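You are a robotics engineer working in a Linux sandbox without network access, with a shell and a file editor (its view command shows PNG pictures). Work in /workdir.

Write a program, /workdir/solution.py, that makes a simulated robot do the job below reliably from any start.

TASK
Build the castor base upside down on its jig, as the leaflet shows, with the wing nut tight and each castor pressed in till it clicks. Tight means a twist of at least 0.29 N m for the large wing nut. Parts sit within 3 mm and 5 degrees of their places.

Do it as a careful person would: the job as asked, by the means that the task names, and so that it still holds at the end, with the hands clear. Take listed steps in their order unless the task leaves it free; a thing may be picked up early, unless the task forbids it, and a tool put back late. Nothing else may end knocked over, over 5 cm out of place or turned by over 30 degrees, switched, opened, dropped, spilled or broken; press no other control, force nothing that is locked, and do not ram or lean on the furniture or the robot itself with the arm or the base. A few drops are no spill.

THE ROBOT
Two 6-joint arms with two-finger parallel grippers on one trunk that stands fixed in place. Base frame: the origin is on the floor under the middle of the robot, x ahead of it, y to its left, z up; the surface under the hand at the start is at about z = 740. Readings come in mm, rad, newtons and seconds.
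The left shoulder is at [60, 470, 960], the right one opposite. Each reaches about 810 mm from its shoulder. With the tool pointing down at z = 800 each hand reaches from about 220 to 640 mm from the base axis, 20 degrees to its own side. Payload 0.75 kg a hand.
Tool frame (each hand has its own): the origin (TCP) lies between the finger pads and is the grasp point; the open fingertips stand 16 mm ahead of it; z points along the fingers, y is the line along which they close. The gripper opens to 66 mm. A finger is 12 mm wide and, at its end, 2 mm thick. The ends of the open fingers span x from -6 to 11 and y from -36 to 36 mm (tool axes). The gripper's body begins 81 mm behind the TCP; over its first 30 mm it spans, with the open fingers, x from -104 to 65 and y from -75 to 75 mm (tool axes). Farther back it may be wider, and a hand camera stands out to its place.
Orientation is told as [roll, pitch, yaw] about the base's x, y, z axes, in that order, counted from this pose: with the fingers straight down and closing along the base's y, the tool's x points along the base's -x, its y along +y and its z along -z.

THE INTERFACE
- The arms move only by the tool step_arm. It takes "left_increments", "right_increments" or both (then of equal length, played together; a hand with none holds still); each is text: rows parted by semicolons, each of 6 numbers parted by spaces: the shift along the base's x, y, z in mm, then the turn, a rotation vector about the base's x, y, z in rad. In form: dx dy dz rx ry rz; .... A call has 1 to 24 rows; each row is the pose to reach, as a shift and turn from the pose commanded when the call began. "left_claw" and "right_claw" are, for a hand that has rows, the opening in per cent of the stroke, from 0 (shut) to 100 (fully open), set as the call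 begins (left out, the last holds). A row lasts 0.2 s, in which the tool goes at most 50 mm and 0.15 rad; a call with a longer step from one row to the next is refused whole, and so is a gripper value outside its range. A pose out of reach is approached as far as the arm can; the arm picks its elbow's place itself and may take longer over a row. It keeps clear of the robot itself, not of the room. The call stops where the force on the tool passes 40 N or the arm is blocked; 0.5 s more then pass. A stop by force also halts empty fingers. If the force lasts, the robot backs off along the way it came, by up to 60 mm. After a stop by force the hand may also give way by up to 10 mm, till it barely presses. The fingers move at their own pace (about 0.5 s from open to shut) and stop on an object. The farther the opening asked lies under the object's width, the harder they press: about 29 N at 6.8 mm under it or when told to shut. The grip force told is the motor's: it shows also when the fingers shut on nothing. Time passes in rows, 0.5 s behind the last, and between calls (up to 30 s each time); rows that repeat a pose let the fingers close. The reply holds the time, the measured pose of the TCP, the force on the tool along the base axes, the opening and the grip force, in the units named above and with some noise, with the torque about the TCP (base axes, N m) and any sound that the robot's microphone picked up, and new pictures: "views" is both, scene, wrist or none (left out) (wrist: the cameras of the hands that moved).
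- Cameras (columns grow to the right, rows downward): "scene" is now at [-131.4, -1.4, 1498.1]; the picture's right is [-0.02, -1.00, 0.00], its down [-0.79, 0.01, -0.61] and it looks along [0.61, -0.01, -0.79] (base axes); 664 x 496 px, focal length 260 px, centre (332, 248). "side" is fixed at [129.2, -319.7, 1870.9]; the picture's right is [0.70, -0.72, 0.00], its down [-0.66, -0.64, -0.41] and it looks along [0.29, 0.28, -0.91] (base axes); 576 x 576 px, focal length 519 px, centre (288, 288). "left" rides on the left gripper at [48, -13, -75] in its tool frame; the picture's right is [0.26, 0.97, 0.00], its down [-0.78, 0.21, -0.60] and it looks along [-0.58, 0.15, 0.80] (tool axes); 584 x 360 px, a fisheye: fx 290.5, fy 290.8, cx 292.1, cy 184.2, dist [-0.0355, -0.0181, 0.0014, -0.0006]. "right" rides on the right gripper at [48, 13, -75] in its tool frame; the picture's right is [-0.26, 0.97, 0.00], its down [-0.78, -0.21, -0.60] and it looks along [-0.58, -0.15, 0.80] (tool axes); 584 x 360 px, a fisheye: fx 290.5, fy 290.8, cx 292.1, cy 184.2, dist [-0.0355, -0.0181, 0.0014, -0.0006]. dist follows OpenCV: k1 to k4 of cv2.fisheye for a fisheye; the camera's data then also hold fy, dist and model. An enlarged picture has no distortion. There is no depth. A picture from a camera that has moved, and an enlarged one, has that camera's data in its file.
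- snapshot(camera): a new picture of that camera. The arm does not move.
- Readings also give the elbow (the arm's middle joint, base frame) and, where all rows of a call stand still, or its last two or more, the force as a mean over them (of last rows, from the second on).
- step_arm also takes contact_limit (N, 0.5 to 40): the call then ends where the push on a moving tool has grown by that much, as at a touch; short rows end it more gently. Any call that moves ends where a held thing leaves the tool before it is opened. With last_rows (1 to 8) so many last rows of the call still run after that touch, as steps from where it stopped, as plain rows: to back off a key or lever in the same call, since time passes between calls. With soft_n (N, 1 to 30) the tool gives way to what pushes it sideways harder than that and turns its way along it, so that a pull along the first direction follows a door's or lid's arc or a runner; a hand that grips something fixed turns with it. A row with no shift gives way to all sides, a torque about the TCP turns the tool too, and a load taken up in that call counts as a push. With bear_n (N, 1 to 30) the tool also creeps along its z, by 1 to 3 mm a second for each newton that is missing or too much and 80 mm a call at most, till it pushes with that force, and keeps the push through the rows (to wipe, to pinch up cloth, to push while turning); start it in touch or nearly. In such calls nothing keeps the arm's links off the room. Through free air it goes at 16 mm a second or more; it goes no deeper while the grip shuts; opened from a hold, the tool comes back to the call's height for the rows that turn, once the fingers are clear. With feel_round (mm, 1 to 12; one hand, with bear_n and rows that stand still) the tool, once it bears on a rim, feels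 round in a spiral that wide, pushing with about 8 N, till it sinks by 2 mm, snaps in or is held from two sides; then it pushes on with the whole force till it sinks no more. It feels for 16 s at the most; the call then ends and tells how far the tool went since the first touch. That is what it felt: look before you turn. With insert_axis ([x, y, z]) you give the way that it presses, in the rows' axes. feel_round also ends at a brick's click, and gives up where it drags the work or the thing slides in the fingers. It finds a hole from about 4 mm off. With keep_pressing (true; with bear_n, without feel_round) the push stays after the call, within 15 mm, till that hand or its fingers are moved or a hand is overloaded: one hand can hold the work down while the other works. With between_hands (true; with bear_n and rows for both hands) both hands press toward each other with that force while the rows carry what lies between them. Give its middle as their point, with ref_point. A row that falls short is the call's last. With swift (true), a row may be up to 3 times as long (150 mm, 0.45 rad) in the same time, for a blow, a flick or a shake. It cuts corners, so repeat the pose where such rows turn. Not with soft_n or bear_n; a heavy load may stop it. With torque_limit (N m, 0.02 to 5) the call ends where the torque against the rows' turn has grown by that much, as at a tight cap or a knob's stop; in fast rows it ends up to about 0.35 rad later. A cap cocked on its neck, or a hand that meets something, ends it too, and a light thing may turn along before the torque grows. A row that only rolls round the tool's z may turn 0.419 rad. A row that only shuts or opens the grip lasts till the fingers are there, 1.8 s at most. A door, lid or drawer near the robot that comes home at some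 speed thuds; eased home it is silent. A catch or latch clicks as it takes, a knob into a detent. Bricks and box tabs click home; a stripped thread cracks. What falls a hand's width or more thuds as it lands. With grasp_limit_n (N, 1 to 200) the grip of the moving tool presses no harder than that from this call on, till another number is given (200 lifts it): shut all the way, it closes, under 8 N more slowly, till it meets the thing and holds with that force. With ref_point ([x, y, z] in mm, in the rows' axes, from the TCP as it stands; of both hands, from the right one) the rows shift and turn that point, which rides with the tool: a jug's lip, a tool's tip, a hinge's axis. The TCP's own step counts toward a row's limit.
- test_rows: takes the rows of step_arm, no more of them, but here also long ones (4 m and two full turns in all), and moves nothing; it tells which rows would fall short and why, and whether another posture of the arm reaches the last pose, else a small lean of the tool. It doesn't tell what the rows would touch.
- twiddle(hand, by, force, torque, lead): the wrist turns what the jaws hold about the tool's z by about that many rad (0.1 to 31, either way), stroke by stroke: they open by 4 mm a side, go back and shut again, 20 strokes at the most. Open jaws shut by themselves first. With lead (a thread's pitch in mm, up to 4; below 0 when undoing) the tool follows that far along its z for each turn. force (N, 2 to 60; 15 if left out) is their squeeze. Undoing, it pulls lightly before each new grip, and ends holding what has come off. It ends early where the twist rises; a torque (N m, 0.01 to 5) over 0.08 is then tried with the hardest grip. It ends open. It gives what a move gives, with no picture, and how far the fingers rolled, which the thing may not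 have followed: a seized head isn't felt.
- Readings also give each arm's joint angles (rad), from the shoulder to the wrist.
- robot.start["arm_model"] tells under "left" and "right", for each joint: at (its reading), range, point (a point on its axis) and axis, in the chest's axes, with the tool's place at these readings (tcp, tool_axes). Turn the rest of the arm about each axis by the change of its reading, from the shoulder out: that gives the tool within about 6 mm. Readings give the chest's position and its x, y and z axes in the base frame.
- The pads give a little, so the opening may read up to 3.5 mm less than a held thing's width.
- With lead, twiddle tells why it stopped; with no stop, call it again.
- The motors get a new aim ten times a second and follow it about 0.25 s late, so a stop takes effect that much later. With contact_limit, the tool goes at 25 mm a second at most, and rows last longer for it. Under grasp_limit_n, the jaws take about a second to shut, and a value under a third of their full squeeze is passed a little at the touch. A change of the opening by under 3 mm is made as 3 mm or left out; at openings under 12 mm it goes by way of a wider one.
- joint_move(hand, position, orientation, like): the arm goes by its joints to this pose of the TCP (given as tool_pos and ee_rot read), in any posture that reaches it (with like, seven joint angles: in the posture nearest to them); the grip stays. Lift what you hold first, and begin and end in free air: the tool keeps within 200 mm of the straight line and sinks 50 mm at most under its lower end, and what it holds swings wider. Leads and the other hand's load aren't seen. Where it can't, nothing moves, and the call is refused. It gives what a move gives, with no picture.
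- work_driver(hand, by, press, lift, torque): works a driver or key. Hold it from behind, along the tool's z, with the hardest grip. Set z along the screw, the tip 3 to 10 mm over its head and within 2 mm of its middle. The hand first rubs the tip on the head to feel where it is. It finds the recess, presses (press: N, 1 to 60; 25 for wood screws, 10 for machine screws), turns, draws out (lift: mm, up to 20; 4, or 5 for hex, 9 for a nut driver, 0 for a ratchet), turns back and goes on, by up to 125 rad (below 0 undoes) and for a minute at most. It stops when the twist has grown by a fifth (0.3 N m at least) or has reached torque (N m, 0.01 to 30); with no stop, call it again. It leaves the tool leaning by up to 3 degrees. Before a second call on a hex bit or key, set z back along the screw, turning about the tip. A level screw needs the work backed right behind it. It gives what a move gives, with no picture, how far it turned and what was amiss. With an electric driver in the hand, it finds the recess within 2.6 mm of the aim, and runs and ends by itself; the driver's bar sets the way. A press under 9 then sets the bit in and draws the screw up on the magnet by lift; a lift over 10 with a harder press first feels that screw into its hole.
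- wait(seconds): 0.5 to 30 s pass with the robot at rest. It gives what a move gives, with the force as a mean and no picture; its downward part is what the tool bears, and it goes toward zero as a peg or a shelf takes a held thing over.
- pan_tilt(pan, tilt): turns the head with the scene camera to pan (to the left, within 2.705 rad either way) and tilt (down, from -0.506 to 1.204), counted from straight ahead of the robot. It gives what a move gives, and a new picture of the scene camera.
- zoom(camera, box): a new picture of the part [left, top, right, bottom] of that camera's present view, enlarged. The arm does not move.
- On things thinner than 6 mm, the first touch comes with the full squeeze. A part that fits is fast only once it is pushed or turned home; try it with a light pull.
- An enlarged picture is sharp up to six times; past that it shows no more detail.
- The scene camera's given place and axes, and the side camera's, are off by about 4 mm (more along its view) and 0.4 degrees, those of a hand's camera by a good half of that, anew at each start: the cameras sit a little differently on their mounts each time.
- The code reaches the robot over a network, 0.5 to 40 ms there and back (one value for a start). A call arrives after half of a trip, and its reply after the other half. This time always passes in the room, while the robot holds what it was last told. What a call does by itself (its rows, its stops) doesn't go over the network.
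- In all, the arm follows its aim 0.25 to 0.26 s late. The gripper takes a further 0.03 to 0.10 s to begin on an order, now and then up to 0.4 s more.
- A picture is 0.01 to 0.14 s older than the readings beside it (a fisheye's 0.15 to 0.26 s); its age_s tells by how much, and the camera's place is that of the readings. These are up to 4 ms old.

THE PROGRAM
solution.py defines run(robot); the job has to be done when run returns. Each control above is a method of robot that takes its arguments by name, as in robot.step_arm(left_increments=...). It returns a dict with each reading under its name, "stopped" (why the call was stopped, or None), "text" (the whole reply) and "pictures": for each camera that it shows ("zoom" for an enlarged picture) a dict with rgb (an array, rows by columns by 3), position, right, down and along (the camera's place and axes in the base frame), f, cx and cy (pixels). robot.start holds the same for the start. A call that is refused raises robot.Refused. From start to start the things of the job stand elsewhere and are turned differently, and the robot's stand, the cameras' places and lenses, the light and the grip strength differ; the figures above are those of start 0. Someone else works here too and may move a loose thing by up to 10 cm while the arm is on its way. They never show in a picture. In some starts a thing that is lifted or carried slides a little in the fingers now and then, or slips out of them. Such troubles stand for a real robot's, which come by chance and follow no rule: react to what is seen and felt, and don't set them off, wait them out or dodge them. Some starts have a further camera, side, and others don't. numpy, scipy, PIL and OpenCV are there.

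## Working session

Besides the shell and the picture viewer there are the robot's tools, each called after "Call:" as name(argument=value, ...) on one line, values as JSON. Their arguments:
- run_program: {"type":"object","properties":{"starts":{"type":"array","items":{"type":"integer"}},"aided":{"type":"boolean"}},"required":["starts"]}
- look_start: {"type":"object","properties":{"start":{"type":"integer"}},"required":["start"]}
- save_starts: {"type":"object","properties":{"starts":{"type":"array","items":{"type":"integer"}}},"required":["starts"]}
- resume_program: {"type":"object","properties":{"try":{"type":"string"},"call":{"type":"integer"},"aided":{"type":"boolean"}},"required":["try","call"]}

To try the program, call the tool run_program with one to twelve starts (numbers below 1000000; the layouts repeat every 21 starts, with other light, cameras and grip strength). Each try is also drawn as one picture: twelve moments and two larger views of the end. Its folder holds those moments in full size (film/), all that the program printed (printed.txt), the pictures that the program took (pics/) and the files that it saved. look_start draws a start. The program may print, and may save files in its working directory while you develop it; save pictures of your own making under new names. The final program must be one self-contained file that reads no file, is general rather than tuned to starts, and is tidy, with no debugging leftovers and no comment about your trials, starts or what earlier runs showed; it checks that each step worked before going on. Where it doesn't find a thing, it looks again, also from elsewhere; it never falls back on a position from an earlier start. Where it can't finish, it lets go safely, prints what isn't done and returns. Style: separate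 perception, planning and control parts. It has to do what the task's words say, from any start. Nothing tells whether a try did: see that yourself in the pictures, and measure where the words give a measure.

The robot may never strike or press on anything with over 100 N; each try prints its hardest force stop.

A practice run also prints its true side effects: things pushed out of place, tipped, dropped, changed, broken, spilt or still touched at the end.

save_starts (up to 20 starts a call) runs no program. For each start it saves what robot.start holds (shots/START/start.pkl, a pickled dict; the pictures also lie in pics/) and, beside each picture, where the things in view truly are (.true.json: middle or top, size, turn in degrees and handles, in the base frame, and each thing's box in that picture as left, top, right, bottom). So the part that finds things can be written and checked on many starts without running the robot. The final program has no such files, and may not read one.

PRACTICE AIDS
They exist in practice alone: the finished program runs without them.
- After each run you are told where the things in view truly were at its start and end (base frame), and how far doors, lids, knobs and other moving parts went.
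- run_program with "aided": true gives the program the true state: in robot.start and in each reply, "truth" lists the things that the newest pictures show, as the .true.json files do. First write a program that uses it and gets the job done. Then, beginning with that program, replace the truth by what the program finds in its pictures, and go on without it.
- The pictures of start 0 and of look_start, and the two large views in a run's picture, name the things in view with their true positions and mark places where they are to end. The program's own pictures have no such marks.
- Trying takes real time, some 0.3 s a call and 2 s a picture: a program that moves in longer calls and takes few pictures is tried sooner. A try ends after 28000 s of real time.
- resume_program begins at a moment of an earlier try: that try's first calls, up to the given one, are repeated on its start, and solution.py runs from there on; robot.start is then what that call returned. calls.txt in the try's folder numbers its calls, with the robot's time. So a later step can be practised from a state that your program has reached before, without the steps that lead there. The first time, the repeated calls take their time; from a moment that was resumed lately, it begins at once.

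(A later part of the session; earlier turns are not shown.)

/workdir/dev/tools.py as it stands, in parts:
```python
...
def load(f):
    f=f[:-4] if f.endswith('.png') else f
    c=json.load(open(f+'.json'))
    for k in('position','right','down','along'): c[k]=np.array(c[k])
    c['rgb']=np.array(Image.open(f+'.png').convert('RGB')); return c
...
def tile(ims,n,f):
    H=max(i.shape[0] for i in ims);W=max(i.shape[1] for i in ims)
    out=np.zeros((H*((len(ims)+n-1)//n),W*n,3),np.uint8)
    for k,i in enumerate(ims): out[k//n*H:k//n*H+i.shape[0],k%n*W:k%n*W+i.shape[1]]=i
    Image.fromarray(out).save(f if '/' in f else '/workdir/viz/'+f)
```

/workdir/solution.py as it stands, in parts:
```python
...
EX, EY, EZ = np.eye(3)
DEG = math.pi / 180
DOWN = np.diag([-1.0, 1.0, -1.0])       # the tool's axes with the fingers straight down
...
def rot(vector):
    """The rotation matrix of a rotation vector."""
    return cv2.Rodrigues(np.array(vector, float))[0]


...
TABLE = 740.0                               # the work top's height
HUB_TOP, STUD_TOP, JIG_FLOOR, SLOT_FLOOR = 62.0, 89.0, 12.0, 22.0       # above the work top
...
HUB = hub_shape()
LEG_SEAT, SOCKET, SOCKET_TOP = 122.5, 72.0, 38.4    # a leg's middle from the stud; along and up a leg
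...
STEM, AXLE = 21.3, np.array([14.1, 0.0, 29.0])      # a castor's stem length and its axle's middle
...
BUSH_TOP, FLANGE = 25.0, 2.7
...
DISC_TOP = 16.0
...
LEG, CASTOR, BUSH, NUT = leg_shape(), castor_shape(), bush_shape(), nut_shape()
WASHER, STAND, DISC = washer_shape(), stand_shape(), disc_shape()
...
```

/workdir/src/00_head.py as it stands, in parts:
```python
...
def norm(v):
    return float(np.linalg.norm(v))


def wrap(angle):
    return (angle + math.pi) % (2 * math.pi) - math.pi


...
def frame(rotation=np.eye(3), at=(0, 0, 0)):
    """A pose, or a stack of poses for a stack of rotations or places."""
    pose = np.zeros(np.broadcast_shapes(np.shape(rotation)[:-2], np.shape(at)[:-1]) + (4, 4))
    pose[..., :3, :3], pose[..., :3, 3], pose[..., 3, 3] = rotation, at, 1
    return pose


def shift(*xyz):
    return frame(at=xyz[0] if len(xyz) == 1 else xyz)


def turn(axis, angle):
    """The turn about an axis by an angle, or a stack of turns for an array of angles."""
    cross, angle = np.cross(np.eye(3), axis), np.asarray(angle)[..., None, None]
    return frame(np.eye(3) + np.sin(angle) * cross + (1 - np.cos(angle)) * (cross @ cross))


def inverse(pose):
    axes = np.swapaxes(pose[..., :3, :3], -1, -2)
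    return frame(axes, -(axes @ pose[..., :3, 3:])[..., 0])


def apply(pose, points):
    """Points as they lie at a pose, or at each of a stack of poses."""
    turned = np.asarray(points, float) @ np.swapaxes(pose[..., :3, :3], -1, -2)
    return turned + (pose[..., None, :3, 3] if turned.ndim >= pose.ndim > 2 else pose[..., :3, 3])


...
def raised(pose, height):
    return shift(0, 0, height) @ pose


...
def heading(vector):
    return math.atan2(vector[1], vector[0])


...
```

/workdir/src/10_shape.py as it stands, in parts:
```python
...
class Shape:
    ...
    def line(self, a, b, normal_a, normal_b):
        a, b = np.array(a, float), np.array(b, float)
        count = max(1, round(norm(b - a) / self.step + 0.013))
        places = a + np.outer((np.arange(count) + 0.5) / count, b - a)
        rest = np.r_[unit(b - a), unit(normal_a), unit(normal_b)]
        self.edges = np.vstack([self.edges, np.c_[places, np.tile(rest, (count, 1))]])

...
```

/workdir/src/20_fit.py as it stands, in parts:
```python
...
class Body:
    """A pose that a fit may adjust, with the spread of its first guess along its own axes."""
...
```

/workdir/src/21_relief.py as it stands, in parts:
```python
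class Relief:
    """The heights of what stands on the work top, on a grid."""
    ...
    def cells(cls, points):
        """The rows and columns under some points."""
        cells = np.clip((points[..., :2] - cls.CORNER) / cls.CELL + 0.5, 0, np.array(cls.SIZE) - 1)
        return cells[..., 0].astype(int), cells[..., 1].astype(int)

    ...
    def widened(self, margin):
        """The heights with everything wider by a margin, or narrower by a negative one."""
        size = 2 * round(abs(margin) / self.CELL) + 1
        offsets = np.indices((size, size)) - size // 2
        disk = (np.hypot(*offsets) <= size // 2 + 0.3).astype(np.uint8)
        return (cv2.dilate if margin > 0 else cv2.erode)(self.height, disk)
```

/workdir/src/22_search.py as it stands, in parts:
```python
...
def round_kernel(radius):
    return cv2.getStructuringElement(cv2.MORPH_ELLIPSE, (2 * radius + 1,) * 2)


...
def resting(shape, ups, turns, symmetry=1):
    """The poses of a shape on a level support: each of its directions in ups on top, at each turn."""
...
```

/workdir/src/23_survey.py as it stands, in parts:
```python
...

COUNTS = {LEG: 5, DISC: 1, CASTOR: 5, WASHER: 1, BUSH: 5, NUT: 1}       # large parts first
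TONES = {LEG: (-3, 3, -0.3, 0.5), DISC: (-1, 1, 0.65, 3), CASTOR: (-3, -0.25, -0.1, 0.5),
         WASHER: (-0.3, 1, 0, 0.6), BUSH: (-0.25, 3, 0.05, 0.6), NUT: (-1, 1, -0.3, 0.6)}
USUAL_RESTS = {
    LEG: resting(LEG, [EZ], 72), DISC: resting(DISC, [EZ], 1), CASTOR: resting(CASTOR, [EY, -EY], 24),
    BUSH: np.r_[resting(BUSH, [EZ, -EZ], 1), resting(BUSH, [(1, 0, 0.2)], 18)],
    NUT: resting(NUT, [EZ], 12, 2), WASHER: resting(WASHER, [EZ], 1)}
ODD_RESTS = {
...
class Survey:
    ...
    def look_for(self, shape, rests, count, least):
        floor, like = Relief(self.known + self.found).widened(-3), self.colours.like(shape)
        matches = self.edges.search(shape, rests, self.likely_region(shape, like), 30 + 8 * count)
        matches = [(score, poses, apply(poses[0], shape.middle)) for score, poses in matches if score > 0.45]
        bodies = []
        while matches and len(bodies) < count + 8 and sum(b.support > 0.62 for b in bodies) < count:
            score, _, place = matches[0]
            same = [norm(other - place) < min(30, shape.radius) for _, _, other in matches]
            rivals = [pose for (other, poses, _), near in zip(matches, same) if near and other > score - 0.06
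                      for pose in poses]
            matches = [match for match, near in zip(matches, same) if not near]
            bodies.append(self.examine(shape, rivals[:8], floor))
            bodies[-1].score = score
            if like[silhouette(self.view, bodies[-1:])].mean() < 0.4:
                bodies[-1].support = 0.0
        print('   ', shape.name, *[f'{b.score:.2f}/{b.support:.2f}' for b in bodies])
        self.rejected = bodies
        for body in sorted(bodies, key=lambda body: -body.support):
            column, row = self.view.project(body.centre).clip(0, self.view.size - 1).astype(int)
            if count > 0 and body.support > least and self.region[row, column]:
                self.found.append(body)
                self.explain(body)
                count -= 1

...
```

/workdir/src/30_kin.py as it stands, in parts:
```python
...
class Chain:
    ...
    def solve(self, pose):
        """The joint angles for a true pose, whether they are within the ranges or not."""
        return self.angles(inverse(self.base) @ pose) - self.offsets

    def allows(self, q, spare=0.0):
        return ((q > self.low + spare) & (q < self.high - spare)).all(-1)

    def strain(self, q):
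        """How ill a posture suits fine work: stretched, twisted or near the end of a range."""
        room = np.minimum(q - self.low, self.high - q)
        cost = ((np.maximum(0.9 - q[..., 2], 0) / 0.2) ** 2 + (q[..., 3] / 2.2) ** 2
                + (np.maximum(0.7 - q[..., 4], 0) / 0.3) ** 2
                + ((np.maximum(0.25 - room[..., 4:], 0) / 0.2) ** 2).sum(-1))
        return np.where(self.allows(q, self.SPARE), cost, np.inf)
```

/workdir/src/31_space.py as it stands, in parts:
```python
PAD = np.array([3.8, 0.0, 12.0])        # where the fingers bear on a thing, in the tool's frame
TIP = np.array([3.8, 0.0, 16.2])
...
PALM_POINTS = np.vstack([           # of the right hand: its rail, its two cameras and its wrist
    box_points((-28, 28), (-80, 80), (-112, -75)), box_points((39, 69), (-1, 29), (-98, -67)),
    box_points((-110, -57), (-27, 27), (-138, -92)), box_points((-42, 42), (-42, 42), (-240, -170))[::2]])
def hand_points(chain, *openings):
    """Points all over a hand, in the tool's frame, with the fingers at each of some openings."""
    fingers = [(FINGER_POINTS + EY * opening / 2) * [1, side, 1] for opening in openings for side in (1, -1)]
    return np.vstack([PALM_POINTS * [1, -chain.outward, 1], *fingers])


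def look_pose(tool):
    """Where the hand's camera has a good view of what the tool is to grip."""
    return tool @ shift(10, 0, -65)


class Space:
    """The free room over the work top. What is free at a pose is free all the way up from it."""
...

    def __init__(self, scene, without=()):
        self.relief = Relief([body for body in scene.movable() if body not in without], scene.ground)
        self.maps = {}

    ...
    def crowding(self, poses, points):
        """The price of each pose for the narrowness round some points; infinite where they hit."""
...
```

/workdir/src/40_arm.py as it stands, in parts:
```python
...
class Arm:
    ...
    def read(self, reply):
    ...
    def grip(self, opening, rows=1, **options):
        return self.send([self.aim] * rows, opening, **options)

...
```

```bash
cd /workdir; cat > src/12_fittings.py <<'E'


@dataclasses.dataclass
class Fitting:
    """How a kind of part goes in. Heights are those of the part over its seat."""

    count: int
    seat: np.ndarray            # in the frame of its support
    support: Shape
    entry: float                # where its leading end meets the mouth
    end: float                  # where the hand takes it before letting go
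    play: float                 # how far off the middle its leading end may be at the mouth
    tip: tuple = (0, 0, 0)      # the leading end, in the part's frame
    spins: int = 24             # in how many turns about its z it may be offered


FITTINGS = {                    # in the leaflet's order
    LEG: Fitting(5, shift(LEG_SEAT, 0, SLOT_FLOOR), HUB, 40, -5, 0.5, tip=(-82, 0, 0), spins=1),
    DISC: Fitting(1, shift(0, 0, HUB_TOP), HUB, STUD_TOP - HUB_TOP, -3, 0.7),
    WASHER: Fitting(1, shift(0, 0, HUB_TOP + DISC_TOP), HUB, STUD_TOP - HUB_TOP - DISC_TOP, 5.5, 0.7),
    NUT: Fitting(1, shift(0, 0, STUD_TOP - 1.5), HUB, 2, -4, 0.6),
    BUSH: Fitting(5, shift(SOCKET, 0, SOCKET_TOP + FLANGE - BUSH_TOP), LEG, BUSH_TOP - FLANGE, 6, 0.8),
    CASTOR: Fitting(5, shift(SOCKET, 0, SOCKET_TOP + FLANGE), LEG, STEM, 0, 0.7, tip=(0, 0, -STEM))}


def support_pose(shape, slot):
    """The frame, in the hub's, that the seat of a part in one of the five slots is given in."""
    station = turn(EZ, slot * 72 * DEG)
    return station @ FITTINGS[LEG].seat if FITTINGS[shape].support is LEG else station


def seat_pose(shape, slot):
    return support_pose(shape, slot) @ FITTINGS[shape].seat
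E
cat > src/32_grips.py <<'E'


NEVER = math.inf


def fan(point, closings, approach, tilts, width, room, cost=0.0, seating=lambda axes: NEVER, presses=False):
    """Grips on a point: closing along each of some lines, coming in at each tilt about that line.

    room is how much wider than the part the fingers open; seating gives, for the tool's axes in
    the part's frame, what it costs more to put the part in with that grip.
    """
    for closing, tilt, side in itertools.product(closings, tilts, (1, -1)):
        along = rot(np.asarray(closing) * tilt * DEG) @ approach
        axes = np.c_[np.cross(side * closing, along), side * closing, along]
        yield frame(axes, point - axes @ PAD), width, min(width + room, 66), cost, seating(axes), presses


def spokes(angles, axis=EZ, first=EY):
    return [rot(axis * angle * DEG) @ first for angle in angles]


def from_above(extra=0.0, camera_on_top=0.4):
    """A seating cost that favours the hand's camera looking in under the part."""
    return lambda axes: extra + (axes[2, 0] > 0.05) * camera_on_top if axes[2, 2] < -0.6 else NEVER


class Grips:
    """The ways to hold a kind of part; each field has an entry for each grip."""

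    def __init__(self, *fans):
        fields = map(np.array, zip(*itertools.chain(*fans)))
        self.poses, self.widths, self.openings, self.costs, self.seating, self.presses = fields

    def rate(self, space, chain, poses, among=None):
        """The cost of each grip (columns) on a part at each of some poses (rows)."""
        among = np.ones(len(self.poses), bool) if among is None else among
        costs = np.full((len(poses), len(among)), NEVER)
        tools = (poses[:, None] @ self.poses[among]).reshape(-1, 4, 4)
        jaws = (np.tile(field[among], len(poses)) for field in (self.openings, self.widths))
        costs[:, among] = space.rate(chain, tools, *jaws).reshape(len(poses), -1)
        return costs


def leg_grips():
    def head_in_sight(extra):
        return lambda axes: extra + 1.5 * axes[0, 2] ** 2 if axes[0, 0] > 0 else NEVER
    tilts = range(-35, 36, 7)
    for room, cost in ((22, 0), (12, 0.7)):
        yield fan((-45, 0, 24), [EY], -EZ, tilts, 34.6, room, cost, head_in_sight(0))
        yield fan((-20, 0, 22), [EY], -EZ, tilts, 32.6, room, cost, head_in_sight(0.6))
        yield fan((8, 0, 20), [EY], -EZ, tilts, 30.3, room, cost)
        yield fan((SOCKET, 0, 26), spokes((-30, 0, 30)), -EZ, range(-30, 31, 15), 33.9, room, cost + 1.5)


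def castor_grips():
    def stem_in_sight(extra):
        return lambda axes: extra if axes[2, 0] < 0 else NEVER
    for side in (1, -1):
        for tilt, extra in ((28, 1.0), (35, 0), (40, 0.1), (45, 0.4)):      # the fork: firm enough to press
            yield fan(AXLE - 2 * EZ, [EX], side * EY, [-side * tilt], 44.4, 20, 0, stem_in_sight(extra), True)
        yield fan(AXLE - 2 * EZ, [EX], side * EY, -side * np.arange(-30, 16, 15), 44.4, 20)
        yield fan(AXLE - side * 15.5 * EY, spokes(range(0, 180, 15), EY, EX), side * EY,
                  range(-40, 41, 20), 40, 16)                               # the upper wheel's tread
    yield fan(AXLE, [EY], -EZ, range(0, 360, 15), 42.4, 18, 0,              # the wheels' faces
              lambda axes: 5 + (axes[0, 0] > 0) if axes[2, 2] < -0.7 else NEVER)


def bush_grips():
    around = spokes(range(0, 180, 15))
    yield fan((0, 0, 23.5), around, -EZ, range(-48, 49, 12), 25, 17, 0, from_above())
    yield fan((0, 0, 23.5), around, -EZ, range(-36, 37, 18), 25, 8, 0.7, from_above())
    yield fan((0, 0, 23.5), around, -EZ, (-80, -64, 64, 80), 25, 17, 0.3)
    yield fan((0, 0, 9), around, EZ, (-50, -35, 0, 35, 50), 16, 20, 0.5)


def nut_grips():
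    for room, cost in ((20, 0), (10, 0.7)):
        yield fan((0, 0, 9), spokes((-15, 0, 15)), -EZ, range(-40, 41, 8), 23, room, cost, from_above())
        yield fan((0, 0, 9), spokes((-30, 30)), -EZ, range(-24, 25, 8), 23, room, cost + 0.2, from_above())
    yield fan((0, 0, 19), [EX], -EZ, range(0, 360, 12), 49.6, 16, 1.0, from_above(1.0))


def washer_grips():
    around = spokes(range(0, 180, 15))
    yield fan((0, 0, 1.5), around, -EZ, range(-32, 33, 8), 30, 18, 0, from_above())
    for tilt in range(-32, 33, 8):      # for a washer that lies flat: with the fingertips just clear
        height = 4.3 * math.cos(tilt * DEG) + 5.3 * abs(math.sin(tilt * DEG)) + 0.3
        yield fan((0, 0, height), around, -EZ, [tilt], 30, 18, 1.5, from_above())


GRIPS = {
    LEG: Grips(*leg_grips()), CASTOR: Grips(*castor_grips()), BUSH: Grips(*bush_grips()),
    NUT: Grips(*nut_grips()), WASHER: Grips(*washer_grips()),
    DISC: Grips(fan((0, 0, 12), spokes(range(0, 180, 15)), -EZ, range(-40, 41, 8), 40, 18, 0,
                    from_above(camera_on_top=3)))}
E
cat > src/24_scene.py <<'E'


@dataclasses.dataclass
class Load:
    """A part in a hand, and the grip that it was taken with."""

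    shape: Shape
    held: np.ndarray            # its pose in the tool's frame
    width: float
    opening: float
    presses: bool


class Scene:
    """What is known about the work top: the hub, the parts that are fitted or loose, and the rest."""

    SWEEP = 215.0               # how far from the hub the fitted legs reach

    def __init__(self, hub):
        self.hub, self.home = hub, heading(hub.pose[:, 0])
        self.fitted = {}        # by (shape, slot): the part's pose in the hub's frame
        self.tight = False
        self.loose, self.fixtures = [], []
        self.top = None         # the corners of the work top, as far as it was seen
        self.tall = Relief([self.jig]).height
        self.tall[Relief.grid()[..., 0] < 205] = TABLE + 100        # the robot's own stand
        self.ground = self.tall.copy()                              # with things of unknown kind

    @property
    def centre(self):
        return self.hub.pose[:3, 3]

    @property
    def jig(self):
        return Body(shift(self.centre), shape=JIG)

    @property
    def turned(self):
        """How far the hub is turned from the way that it stood at first."""
        return wrap(heading(self.hub.pose[:, 0]) - self.home)

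    def turn_hub(self, angle):
        self.hub.pose = self.hub.pose @ turn(EZ, angle)

    def assembly(self, without=()):
        return [self.hub] + [Body(self.hub.pose @ pose, shape=key[0])
                             for key, pose in self.fitted.items() if key not in without]

    def movable(self):
        return self.assembly() + self.loose + self.fixtures

    def empty(self, shape):
        """The slots that still lack a kind of part."""
        return [slot for slot in range(FITTINGS[shape].count) if (shape, slot) not in self.fitted]

    def missing(self):
        """How many parts of each kind are neither fitted nor known to lie somewhere."""
        return {shape: len(self.empty(shape)) - sum(body.shape is shape for body in self.loose)
                for shape in USUAL_RESTS}

    def in_the_way(self):
        """The loose parts that a fitted leg may run into."""
        clouds = [apply(body.pose, body.shape.cloud) - self.centre for body in self.loose]
        return [body for body, cloud in zip(self.loose, clouds)
                if ((np.hypot(*cloud.T[:2]) < self.SWEEP) & (cloud[:, 2] > SLOT_FLOOR - 3)).any()]

    def lying_on(self, body):
        """The loose parts that lie on or over another."""
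        top, found = Relief([body]).widened(-2), []
        for other in self.loose:
            cloud = apply(other.pose, other.shape.cloud)
            under = top[Relief.cells(cloud)]
            if other is not body and ((under > TABLE + 1) & (cloud[:, 2] > under + 1)).sum() > 2:
                if other.centre[2] > body.centre[2]:
                    found.append(other)
        return found
E
cat > src/33_plan.py <<'E'


@dataclasses.dataclass
class Move:
    """Taking a loose part: to its seat, or to a staging place if there is one."""

    cost: float
    arm: "Arm"
    body: Body
    onward: np.ndarray          # for each grip, the cost of going on with it
    staging: "Staging" = None


class Staging:
    """The free places where a part may be put down, and the cost of going on from each."""

    PENALTY = 4.0               # for each time that a part is put down and taken again

    def __init__(self, scene, arms, body, finish):
        """finish has, for each arm, the cost of seating the part with each grip."""
        space, grips = Space(scene, [body]), GRIPS[body.shape]
        self.poses, self.costs = self.places(scene, space, arms, body)
        rates = {arm: grips.rate(space, arm.chain, self.poses) for arm in arms}
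        self.onward = {arm: np.full(len(grips.poses), NEVER) for arm in arms}
        self.values = self.costs
        for _ in range(2 if len(self.poses) else 0):
            self.values = self.costs + self.PENALTY + np.min([
                (rates[arm] + grips.costs + np.minimum(finish[arm], self.onward[arm])).min(1)
                for arm in arms], 0)
            self.onward = {arm: (rates[arm] + self.values[:, None]).min(0) for arm in arms}

    @staticmethod
    def places(scene, space, arms, body):
        """Some poses of the part on the bare work top, and what each costs for lack of room."""
        shape, grid = body.shape, Relief.grid()
        free = np.zeros(Relief.SIZE, np.uint8)
        cv2.fillConvexPoly(free, np.array(Relief.cells(scene.top), np.int32).T[:, ::-1], 1)
        free = cv2.erode(free, round_kernel(12)) & (space.relief.height < TABLE + 1)
        room = cv2.distanceTransform(free, cv2.DIST_L2, 5) * Relief.CELL
        spots = []
        for arm in arms:
            reach = np.linalg.norm((grid - arm.chain.shoulder)[..., :2], axis=-1)
            merit = np.minimum(room, shape.radius + 60) - 0.25 * np.maximum(abs(reach - 410) - 70, 0)
            merit[(room < min(shape.radius, 30) + 8) | (reach > 680)] = -np.inf
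            for _ in range(4):
                if np.isfinite(merit.max()):
                    spots.append(grid[np.unravel_index(merit.argmax(), merit.shape)])
                    merit[np.linalg.norm(grid - spots[-1], axis=-1) < 70] = -np.inf
        rests = resting(shape, [*STAGING_UPS[shape], body.pose[2, :3]], 18)
        extra = np.where(np.arange(len(rests)) < len(rests) - 18, 0.0, 3.0)
        poses = (shift(np.reshape(spots, (-1, 1, 3))) @ rests).reshape(-1, 4, 4)
        poses[:, :2, 3] -= (poses[:, :3, :3] @ shape.middle)[:, :2]
        least = room[Relief.cells(apply(poses, shape.cloud))].min(1)
        costs = np.tile(extra, len(spots)) + np.maximum(45 - least, 0) / 25
        return poses[least > 8], costs[least > 8]

    def best(self, space, arm, load):
        """The place for a part as it is held, or None."""
        costs = self.values + space.rate(arm.chain, self.poses @ inverse(load.held), load.opening, load.width)
        return self.poses[costs.argmin()] if np.isfinite(costs).any() else None


STAGING_UPS = {LEG: [EZ], DISC: [EZ], WASHER: [EZ], NUT: [EZ], BUSH: [EZ, (1, 0, 0.2)], CASTOR: [EY, -EY]}


class Planner:
    """Chooses the part, the arm, the grip and the seat, and how to turn the hub for them."""

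    STEP = 6 * DEG              # of the hub's turns

    def __init__(self, scene, arms):
        self.scene, self.arms = scene, arms
        self.sectors = {}

    def seats(self, shape):
        """The slot and the pose of each way in which a part may go into an empty seat."""
        spins = FITTINGS[shape].spins
        pairs = list(itertools.product(self.scene.empty(shape), turn(EZ, np.arange(spins) * 2 * math.pi / spins)))
        return ([slot for slot, _ in pairs],
                np.array([self.scene.hub.pose @ seat_pose(shape, slot) @ spin for slot, spin in pairs]))

    def seating_costs(self, space, arm, shape, seats):
        """The cost of each seat (rows) with each grip, and of the pressing that may be left to do."""
        grips = GRIPS[shape]
        costs = grips.seating + grips.rate(space, arm.chain, raised(seats, max(FITTINGS[shape].end, 0)),
                                           np.isfinite(grips.seating))
        left = costs[:, grips.presses].min(1) if grips.presses.any() else np.zeros(len(seats))
        return costs + np.where(grips.presses, 0, left[:, None]), left

    def seat_for(self, arm, load):
        """The best slot and pose for a part as it is held, or None."""
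        space, (slots, seats) = Space(self.scene), self.seats(load.shape)
        tools = raised(seats, max(FITTINGS[load.shape].end, 0)) @ inverse(load.held)
        costs = space.rate(arm.chain, tools, load.opening, load.width)
        if not load.presses:
            costs += self.seating_costs(space, arm, load.shape, seats)[1]
        costs += 0.05 * abs(arm.chain.solve(tools) - arm.q).max(1)
        return (slots[costs.argmin()], seats[costs.argmin()]) if np.isfinite(costs).any() else None

    def taking_costs(self, body, arms, without=()):
        """For each arm, the cost of each grip on a loose part."""
        space, grips = Space(self.scene, [body, *without]), GRIPS[body.shape]
        return {arm: grips.costs + grips.rate(space, arm.chain, body.pose[None])[0] for arm in arms}

    def grip_for(self, move, nearness):
        """The number of the best grip for a move, or None; nearness favours the present posture."""
        arm = move.arm
        costs = self.taking_costs(move.body, [arm])[arm] + move.onward
        looks = arm.chain.solve(look_pose(move.body.pose @ GRIPS[move.body.shape].poses))
        costs += nearness * np.linalg.norm(looks - arm.q, axis=1)
        return costs.argmin() if np.isfinite(costs).any() else None

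    def fitting_move(self, bodies):
        """The best next move toward seating one of some loose parts of a kind, or None."""
        shape, space = bodies[0].shape, Space(self.scene)
        seats = self.seats(shape)[1]
        finish = {arm: self.seating_costs(space, arm, shape, seats)[0].min(0) for arm in self.arms}
        taking = {body: self.taking_costs(body, self.arms) for body in bodies if not self.scene.lying_on(body)}
        moves = [Move((costs[arm] + finish[arm]).min(), arm, body, finish[arm])
                 for body, costs in taking.items() for arm in self.arms]
        for body in sorted(taking, key=lambda body: min(costs.min() for costs in taking[body].values())):
            if not any(move.cost < Staging.PENALTY + 2 or move.staging for move in moves):
                moves += self.staging_moves(body, finish)
        moves = [move for move in moves if move.cost < NEVER]
        return min(moves, key=lambda move: move.cost) if moves else self.freeing_move(bodies)

    def staging_moves(self, body, finish):
        staging, taking = Staging(self.scene, self.arms, body, finish), self.taking_costs(body, self.arms)
        moves = [Move((taking[arm] + staging.onward[arm]).min(), arm, body, staging.onward[arm], staging)
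                 for arm in self.arms]
        return [move for move in moves if move.cost < NEVER]

    def clearing_move(self, body):
        """The best move that puts a part down elsewhere, where it is easy to take again; or None."""
        grips = GRIPS[body.shape]
        moves = [] if self.scene.lying_on(body) else self.staging_moves(body, dict.fromkeys(self.arms, grips.seating))
        return min(moves, key=lambda move: move.cost) if moves else None

    def freeing_move(self, bodies):
        """A move that takes away what lies on one of some parts or keeps the fingers off it."""
        for body in bodies:
            near = [other for other in self.scene.loose if other is not body
                    and norm(other.centre - body.centre) < other.shape.radius + body.shape.radius + 40]
            gains = {other: min(costs.min() for costs in self.taking_costs(body, self.arms, [other]).values())
                     for other in near}
            for other in self.scene.lying_on(body) or sorted(near, key=gains.get):
                if move := self.clearing_move(other):
                    return move
        return None

    def sector(self, arm, shape):
        """An arm's strain at a seat, for each STEP of the seat's direction from the hub."""
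        if (arm, shape) not in self.sectors:
            grips, fitting = GRIPS[shape], FITTINGS[shape]
            good = grips.seating < 0.5
            spins = turn(EZ, np.arange(0, fitting.spins, 2) * 2 * math.pi / fitting.spins)
            tools = seat_pose(shape, 0) @ spins[:, None] @ grips.poses[good]
            costs = grips.seating[good] + 1 + tools[..., 2, 2]
            self.sectors[arm, shape] = np.array([
                (costs + arm.chain.strain(arm.chain.solve(shift(self.scene.centre) @ turn(EZ, angle) @ tools))).min()
                for angle in np.arange(0, 2 * math.pi - 0.01, self.STEP)])
        return self.sectors[arm, shape]

    def hub_turn(self, bodies):
        """How far to turn the hub so that empty seats for these parts come within easy reach."""
        shape, scene = bodies[0].shape, self.scene
        if FITTINGS[shape].count == 1 or len(scene.empty(LEG)) == FITTINGS[LEG].count:
            return 0.0
        arm = min(self.arms, key=lambda arm: min(norm(body.centre - arm.chain.shoulder) for body in bodies))
        sector = self.sector(arm, shape)
        turns = np.arange(-30, 31) * self.STEP
        angles = heading(scene.hub.pose[:, 0]) + turns[:, None] + np.array(scene.empty(shape)) * 72 * DEG
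        excess = np.interp(angles, np.arange(len(sector)) * self.STEP, np.minimum(sector - sector.min(), 9),
                           period=2 * math.pi)
        if excess[turns == 0].min() < 1.0:
            return 0.0
        merit = (np.clip(1.6 - excess, 0, None) * (excess < 0.8)).sum(1) - 0.25 * abs(turns)
        merit -= 0.08 * abs(wrap(scene.turned + turns))
        for way in (1, -1):
            push = self.push(way * math.pi)
            merit -= np.where(turns * way > (abs(push.angle) if push else 0), 0.7 if push else NEVER, 0)
        return turns[merit.argmax()]

    def push(self, angle):
        """The fingertip's push on a leg that turns the hub by as much of an angle as it can; or None."""
        scene, way = self.scene, np.sign(angle)
        turns = turn(EZ, np.linspace(0, angle, 2 + int(abs(angle) / self.STEP)))
        pushes = []
        for arm, (shape, slot), radius, tilt, roll in itertools.product(
                self.arms, scene.fitted, (165, 120), (0, 15, 30), (0, math.pi)):
            if shape is LEG:
                axes = rot(EY * tilt * DEG) @ DOWN @ rot(EZ * roll)
                flank = 18.03 - (radius - 59.5) * 0.0406 + 4.5 + (165 - radius) * 0.03
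                tool = turn(EZ, slot * 72 * DEG) @ frame(axes, [radius, -way * flank, 36] - axes @ TIP)
                path = scene.hub.pose @ turns @ tool
                start = shift(scene.hub.pose[:3, :3] @ rot(EZ * slot * 72 * DEG) @ EY * -way * 17) @ path[0]
                q = arm.chain.solve(np.r_[[raised(start, 80)], path])
                jumps = abs(np.diff(q, axis=0)).max(1) > 0.7
                costs = np.maximum.accumulate(np.where(jumps, NEVER, arm.chain.strain(q[1:])))
                count = (costs < 2.5).sum() * arm.chain.allows(q[0])
                if count >= min(4, len(turns)):
                    done = angle * (count - 1) / (len(turns) - 1)
                    pushes.append(Push(costs[count - 1] * 0.1 + (165 - radius) / 200 - abs(done),
                                       arm, slot, done, start, path[:count]))
        space, bare = Space(scene), Space(scene, everything=False)
        for push in sorted(pushes, key=lambda push: push.cost):
            points = hand_points(push.arm.chain, 0)
            if (space.crowding(push.start[None], points)[0] < 1 and space.crowding(push.path[:1], PALM_POINTS)[0] < 3
                    and bare.crowding(push.path, points).max() < 3):
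                return push
        return None

    def fork(self):
        """The arm and the least tilt with which it reaches the nut at ease."""
        for tilt in np.arange(8, 40) * DEG:
            for arm in self.arms:
                fork = Fork(arm, self.scene.centre, tilt)
                q = arm.chain.solve(np.array([fork.pose(STUD_TOP), fork.pose(STUD_TOP + 40)]))
                if q[0, 2] > 0.7 and arm.chain.allows(q).all():
                    return fork
        return None

    def brace(self, fork):
        """The other arm and its tool pose for holding a leg's end, well clear of the fork; or None."""
        arm = next(arm for arm in self.arms if arm is not fork.arm)
        swept = apply(fork.pose(STUD_TOP + 10) @ turn(EZ, np.arange(18) * 20 * DEG), hand_points(fork.arm.chain, 66))
        tree, points, options = KDTree(swept.reshape(-1, 3)), hand_points(arm.chain, 60), []
        grips = Grips(fan((SOCKET - 2, 0, 22), spokes((-20, 0, 20)), -EZ, range(-40, 41, 8), 33.9, 26))
        for slot in range(FITTINGS[LEG].count):
            leg = self.scene.hub.pose @ seat_pose(LEG, slot)
            costs = grips.rate(Space(self.scene, everything=False), arm.chain, leg[None])[0]
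            for cost, tool in zip(costs, leg @ grips.poses):
                if cost < NEVER and (gap := tree.query(apply(tool, points))[0].min()) > 20:
                    options.append((cost + max(70 - gap, 0) / 15, slot, tool))
        return (arm, *min(options, key=lambda option: option[0])[1:]) if options else None


@dataclasses.dataclass
class Push:
    """Turning the hub by an angle, with shut fingers on the side of the leg in a slot."""

    cost: float
    arm: "Arm"
    slot: int
    angle: float
    start: np.ndarray           # the tool's pose a little off the leg
    path: np.ndarray


@dataclasses.dataclass
class Fork:
    """An arm that turns the nut with its fingers astride it, by rolling its tilted hand."""

    arm: "Arm"
    centre: np.ndarray
    tilt: float

    def pose(self, height):
        """The tool's pose, unrolled, with the fingertips about this high over the work top."""
        away = heading(self.centre - self.arm.chain.shoulder)
        axes = rot(EZ * away) @ rot(-EY * self.tilt) @ DOWN
        return frame(axes, self.centre + (height + 5) * EZ - axes[:, 2] * (TIP[2] - 5 / math.cos(self.tilt)))

    def roll_for(self, nut):
        """The roll to start a stroke from: with the fingers square to the wings."""
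        rolls = np.arange(-2.9, 0.3, 0.02)
        closing = (self.pose(0) @ turn(EZ, rolls))[:, :3, 1]
        return rolls[abs(closing @ nut[:3, 0]).argmin()]
E
python3 - <<'E'
s=open('/workdir/src/31_space.py').read()
s=s.replace('''    def __init__(self, scene, without=()):
        self.relief = Relief([body for body in scene.movable() if body not in without], scene.ground)
''','''    def __init__(self, scene, without=(), assembly=True):
        bodies = scene.loose + scene.fixtures + (scene.assembly() if assembly else [])
        self.relief = Relief([body for body in bodies if body not in without], scene.ground)
''')
open('/workdir/src/31_space.py','w').write(s)
s=open('/workdir/src/33_plan.py').read().replace('everything=False','assembly=False')
open('/workdir/src/33_plan.py','w').write(s)
s=open('/workdir/src/24_scene.py').read().replace('''    def movable(self):
        return self.assembly() + self.loose + self.fixtures

''','')
open('/workdir/src/24_scene.py','w').write(s)
s=open('/workdir/src/23_survey.py').read()
s=s.replace("COUNTS = {LEG: 5, DISC: 1, CASTOR: 5, WASHER: 1, BUSH: 5, NUT: 1}       # large parts first\n","")
s=s.replace('''USUAL_RESTS = {
    LEG: resting(LEG, [EZ], 72), DISC: resting(DISC, [EZ], 1), CASTOR: resting(CASTOR, [EY, -EY], 24),
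    BUSH: np.r_[resting(BUSH, [EZ, -EZ], 1), resting(BUSH, [(1, 0, 0.2)], 18)],
    NUT: resting(NUT, [EZ], 12, 2), WASHER: resting(WASHER, [EZ], 1)}''','''USUAL_RESTS = {     # in the order of the search: large parts first
    LEG: resting(LEG, [EZ], 72), DISC: resting(DISC, [EZ], 1), CASTOR: resting(CASTOR, [EY, -EY], 24),
    WASHER: resting(WASHER, [EZ], 1), BUSH: np.r_[resting(BUSH, [EZ, -EZ], 1), resting(BUSH, [(1, 0, 0.2)], 18)],
    NUT: resting(NUT, [EZ], 12, 2)}''')
s=s.replace("            bodies[-1].score = score\n","").replace("        print('   ', shape.name, *[f'{b.score:.2f}/{b.support:.2f}' for b in bodies])\n        self.rejected = bodies\n","")
open('/workdir/src/23_survey.py','w').write(s)
E
```

```text
(no output)
```

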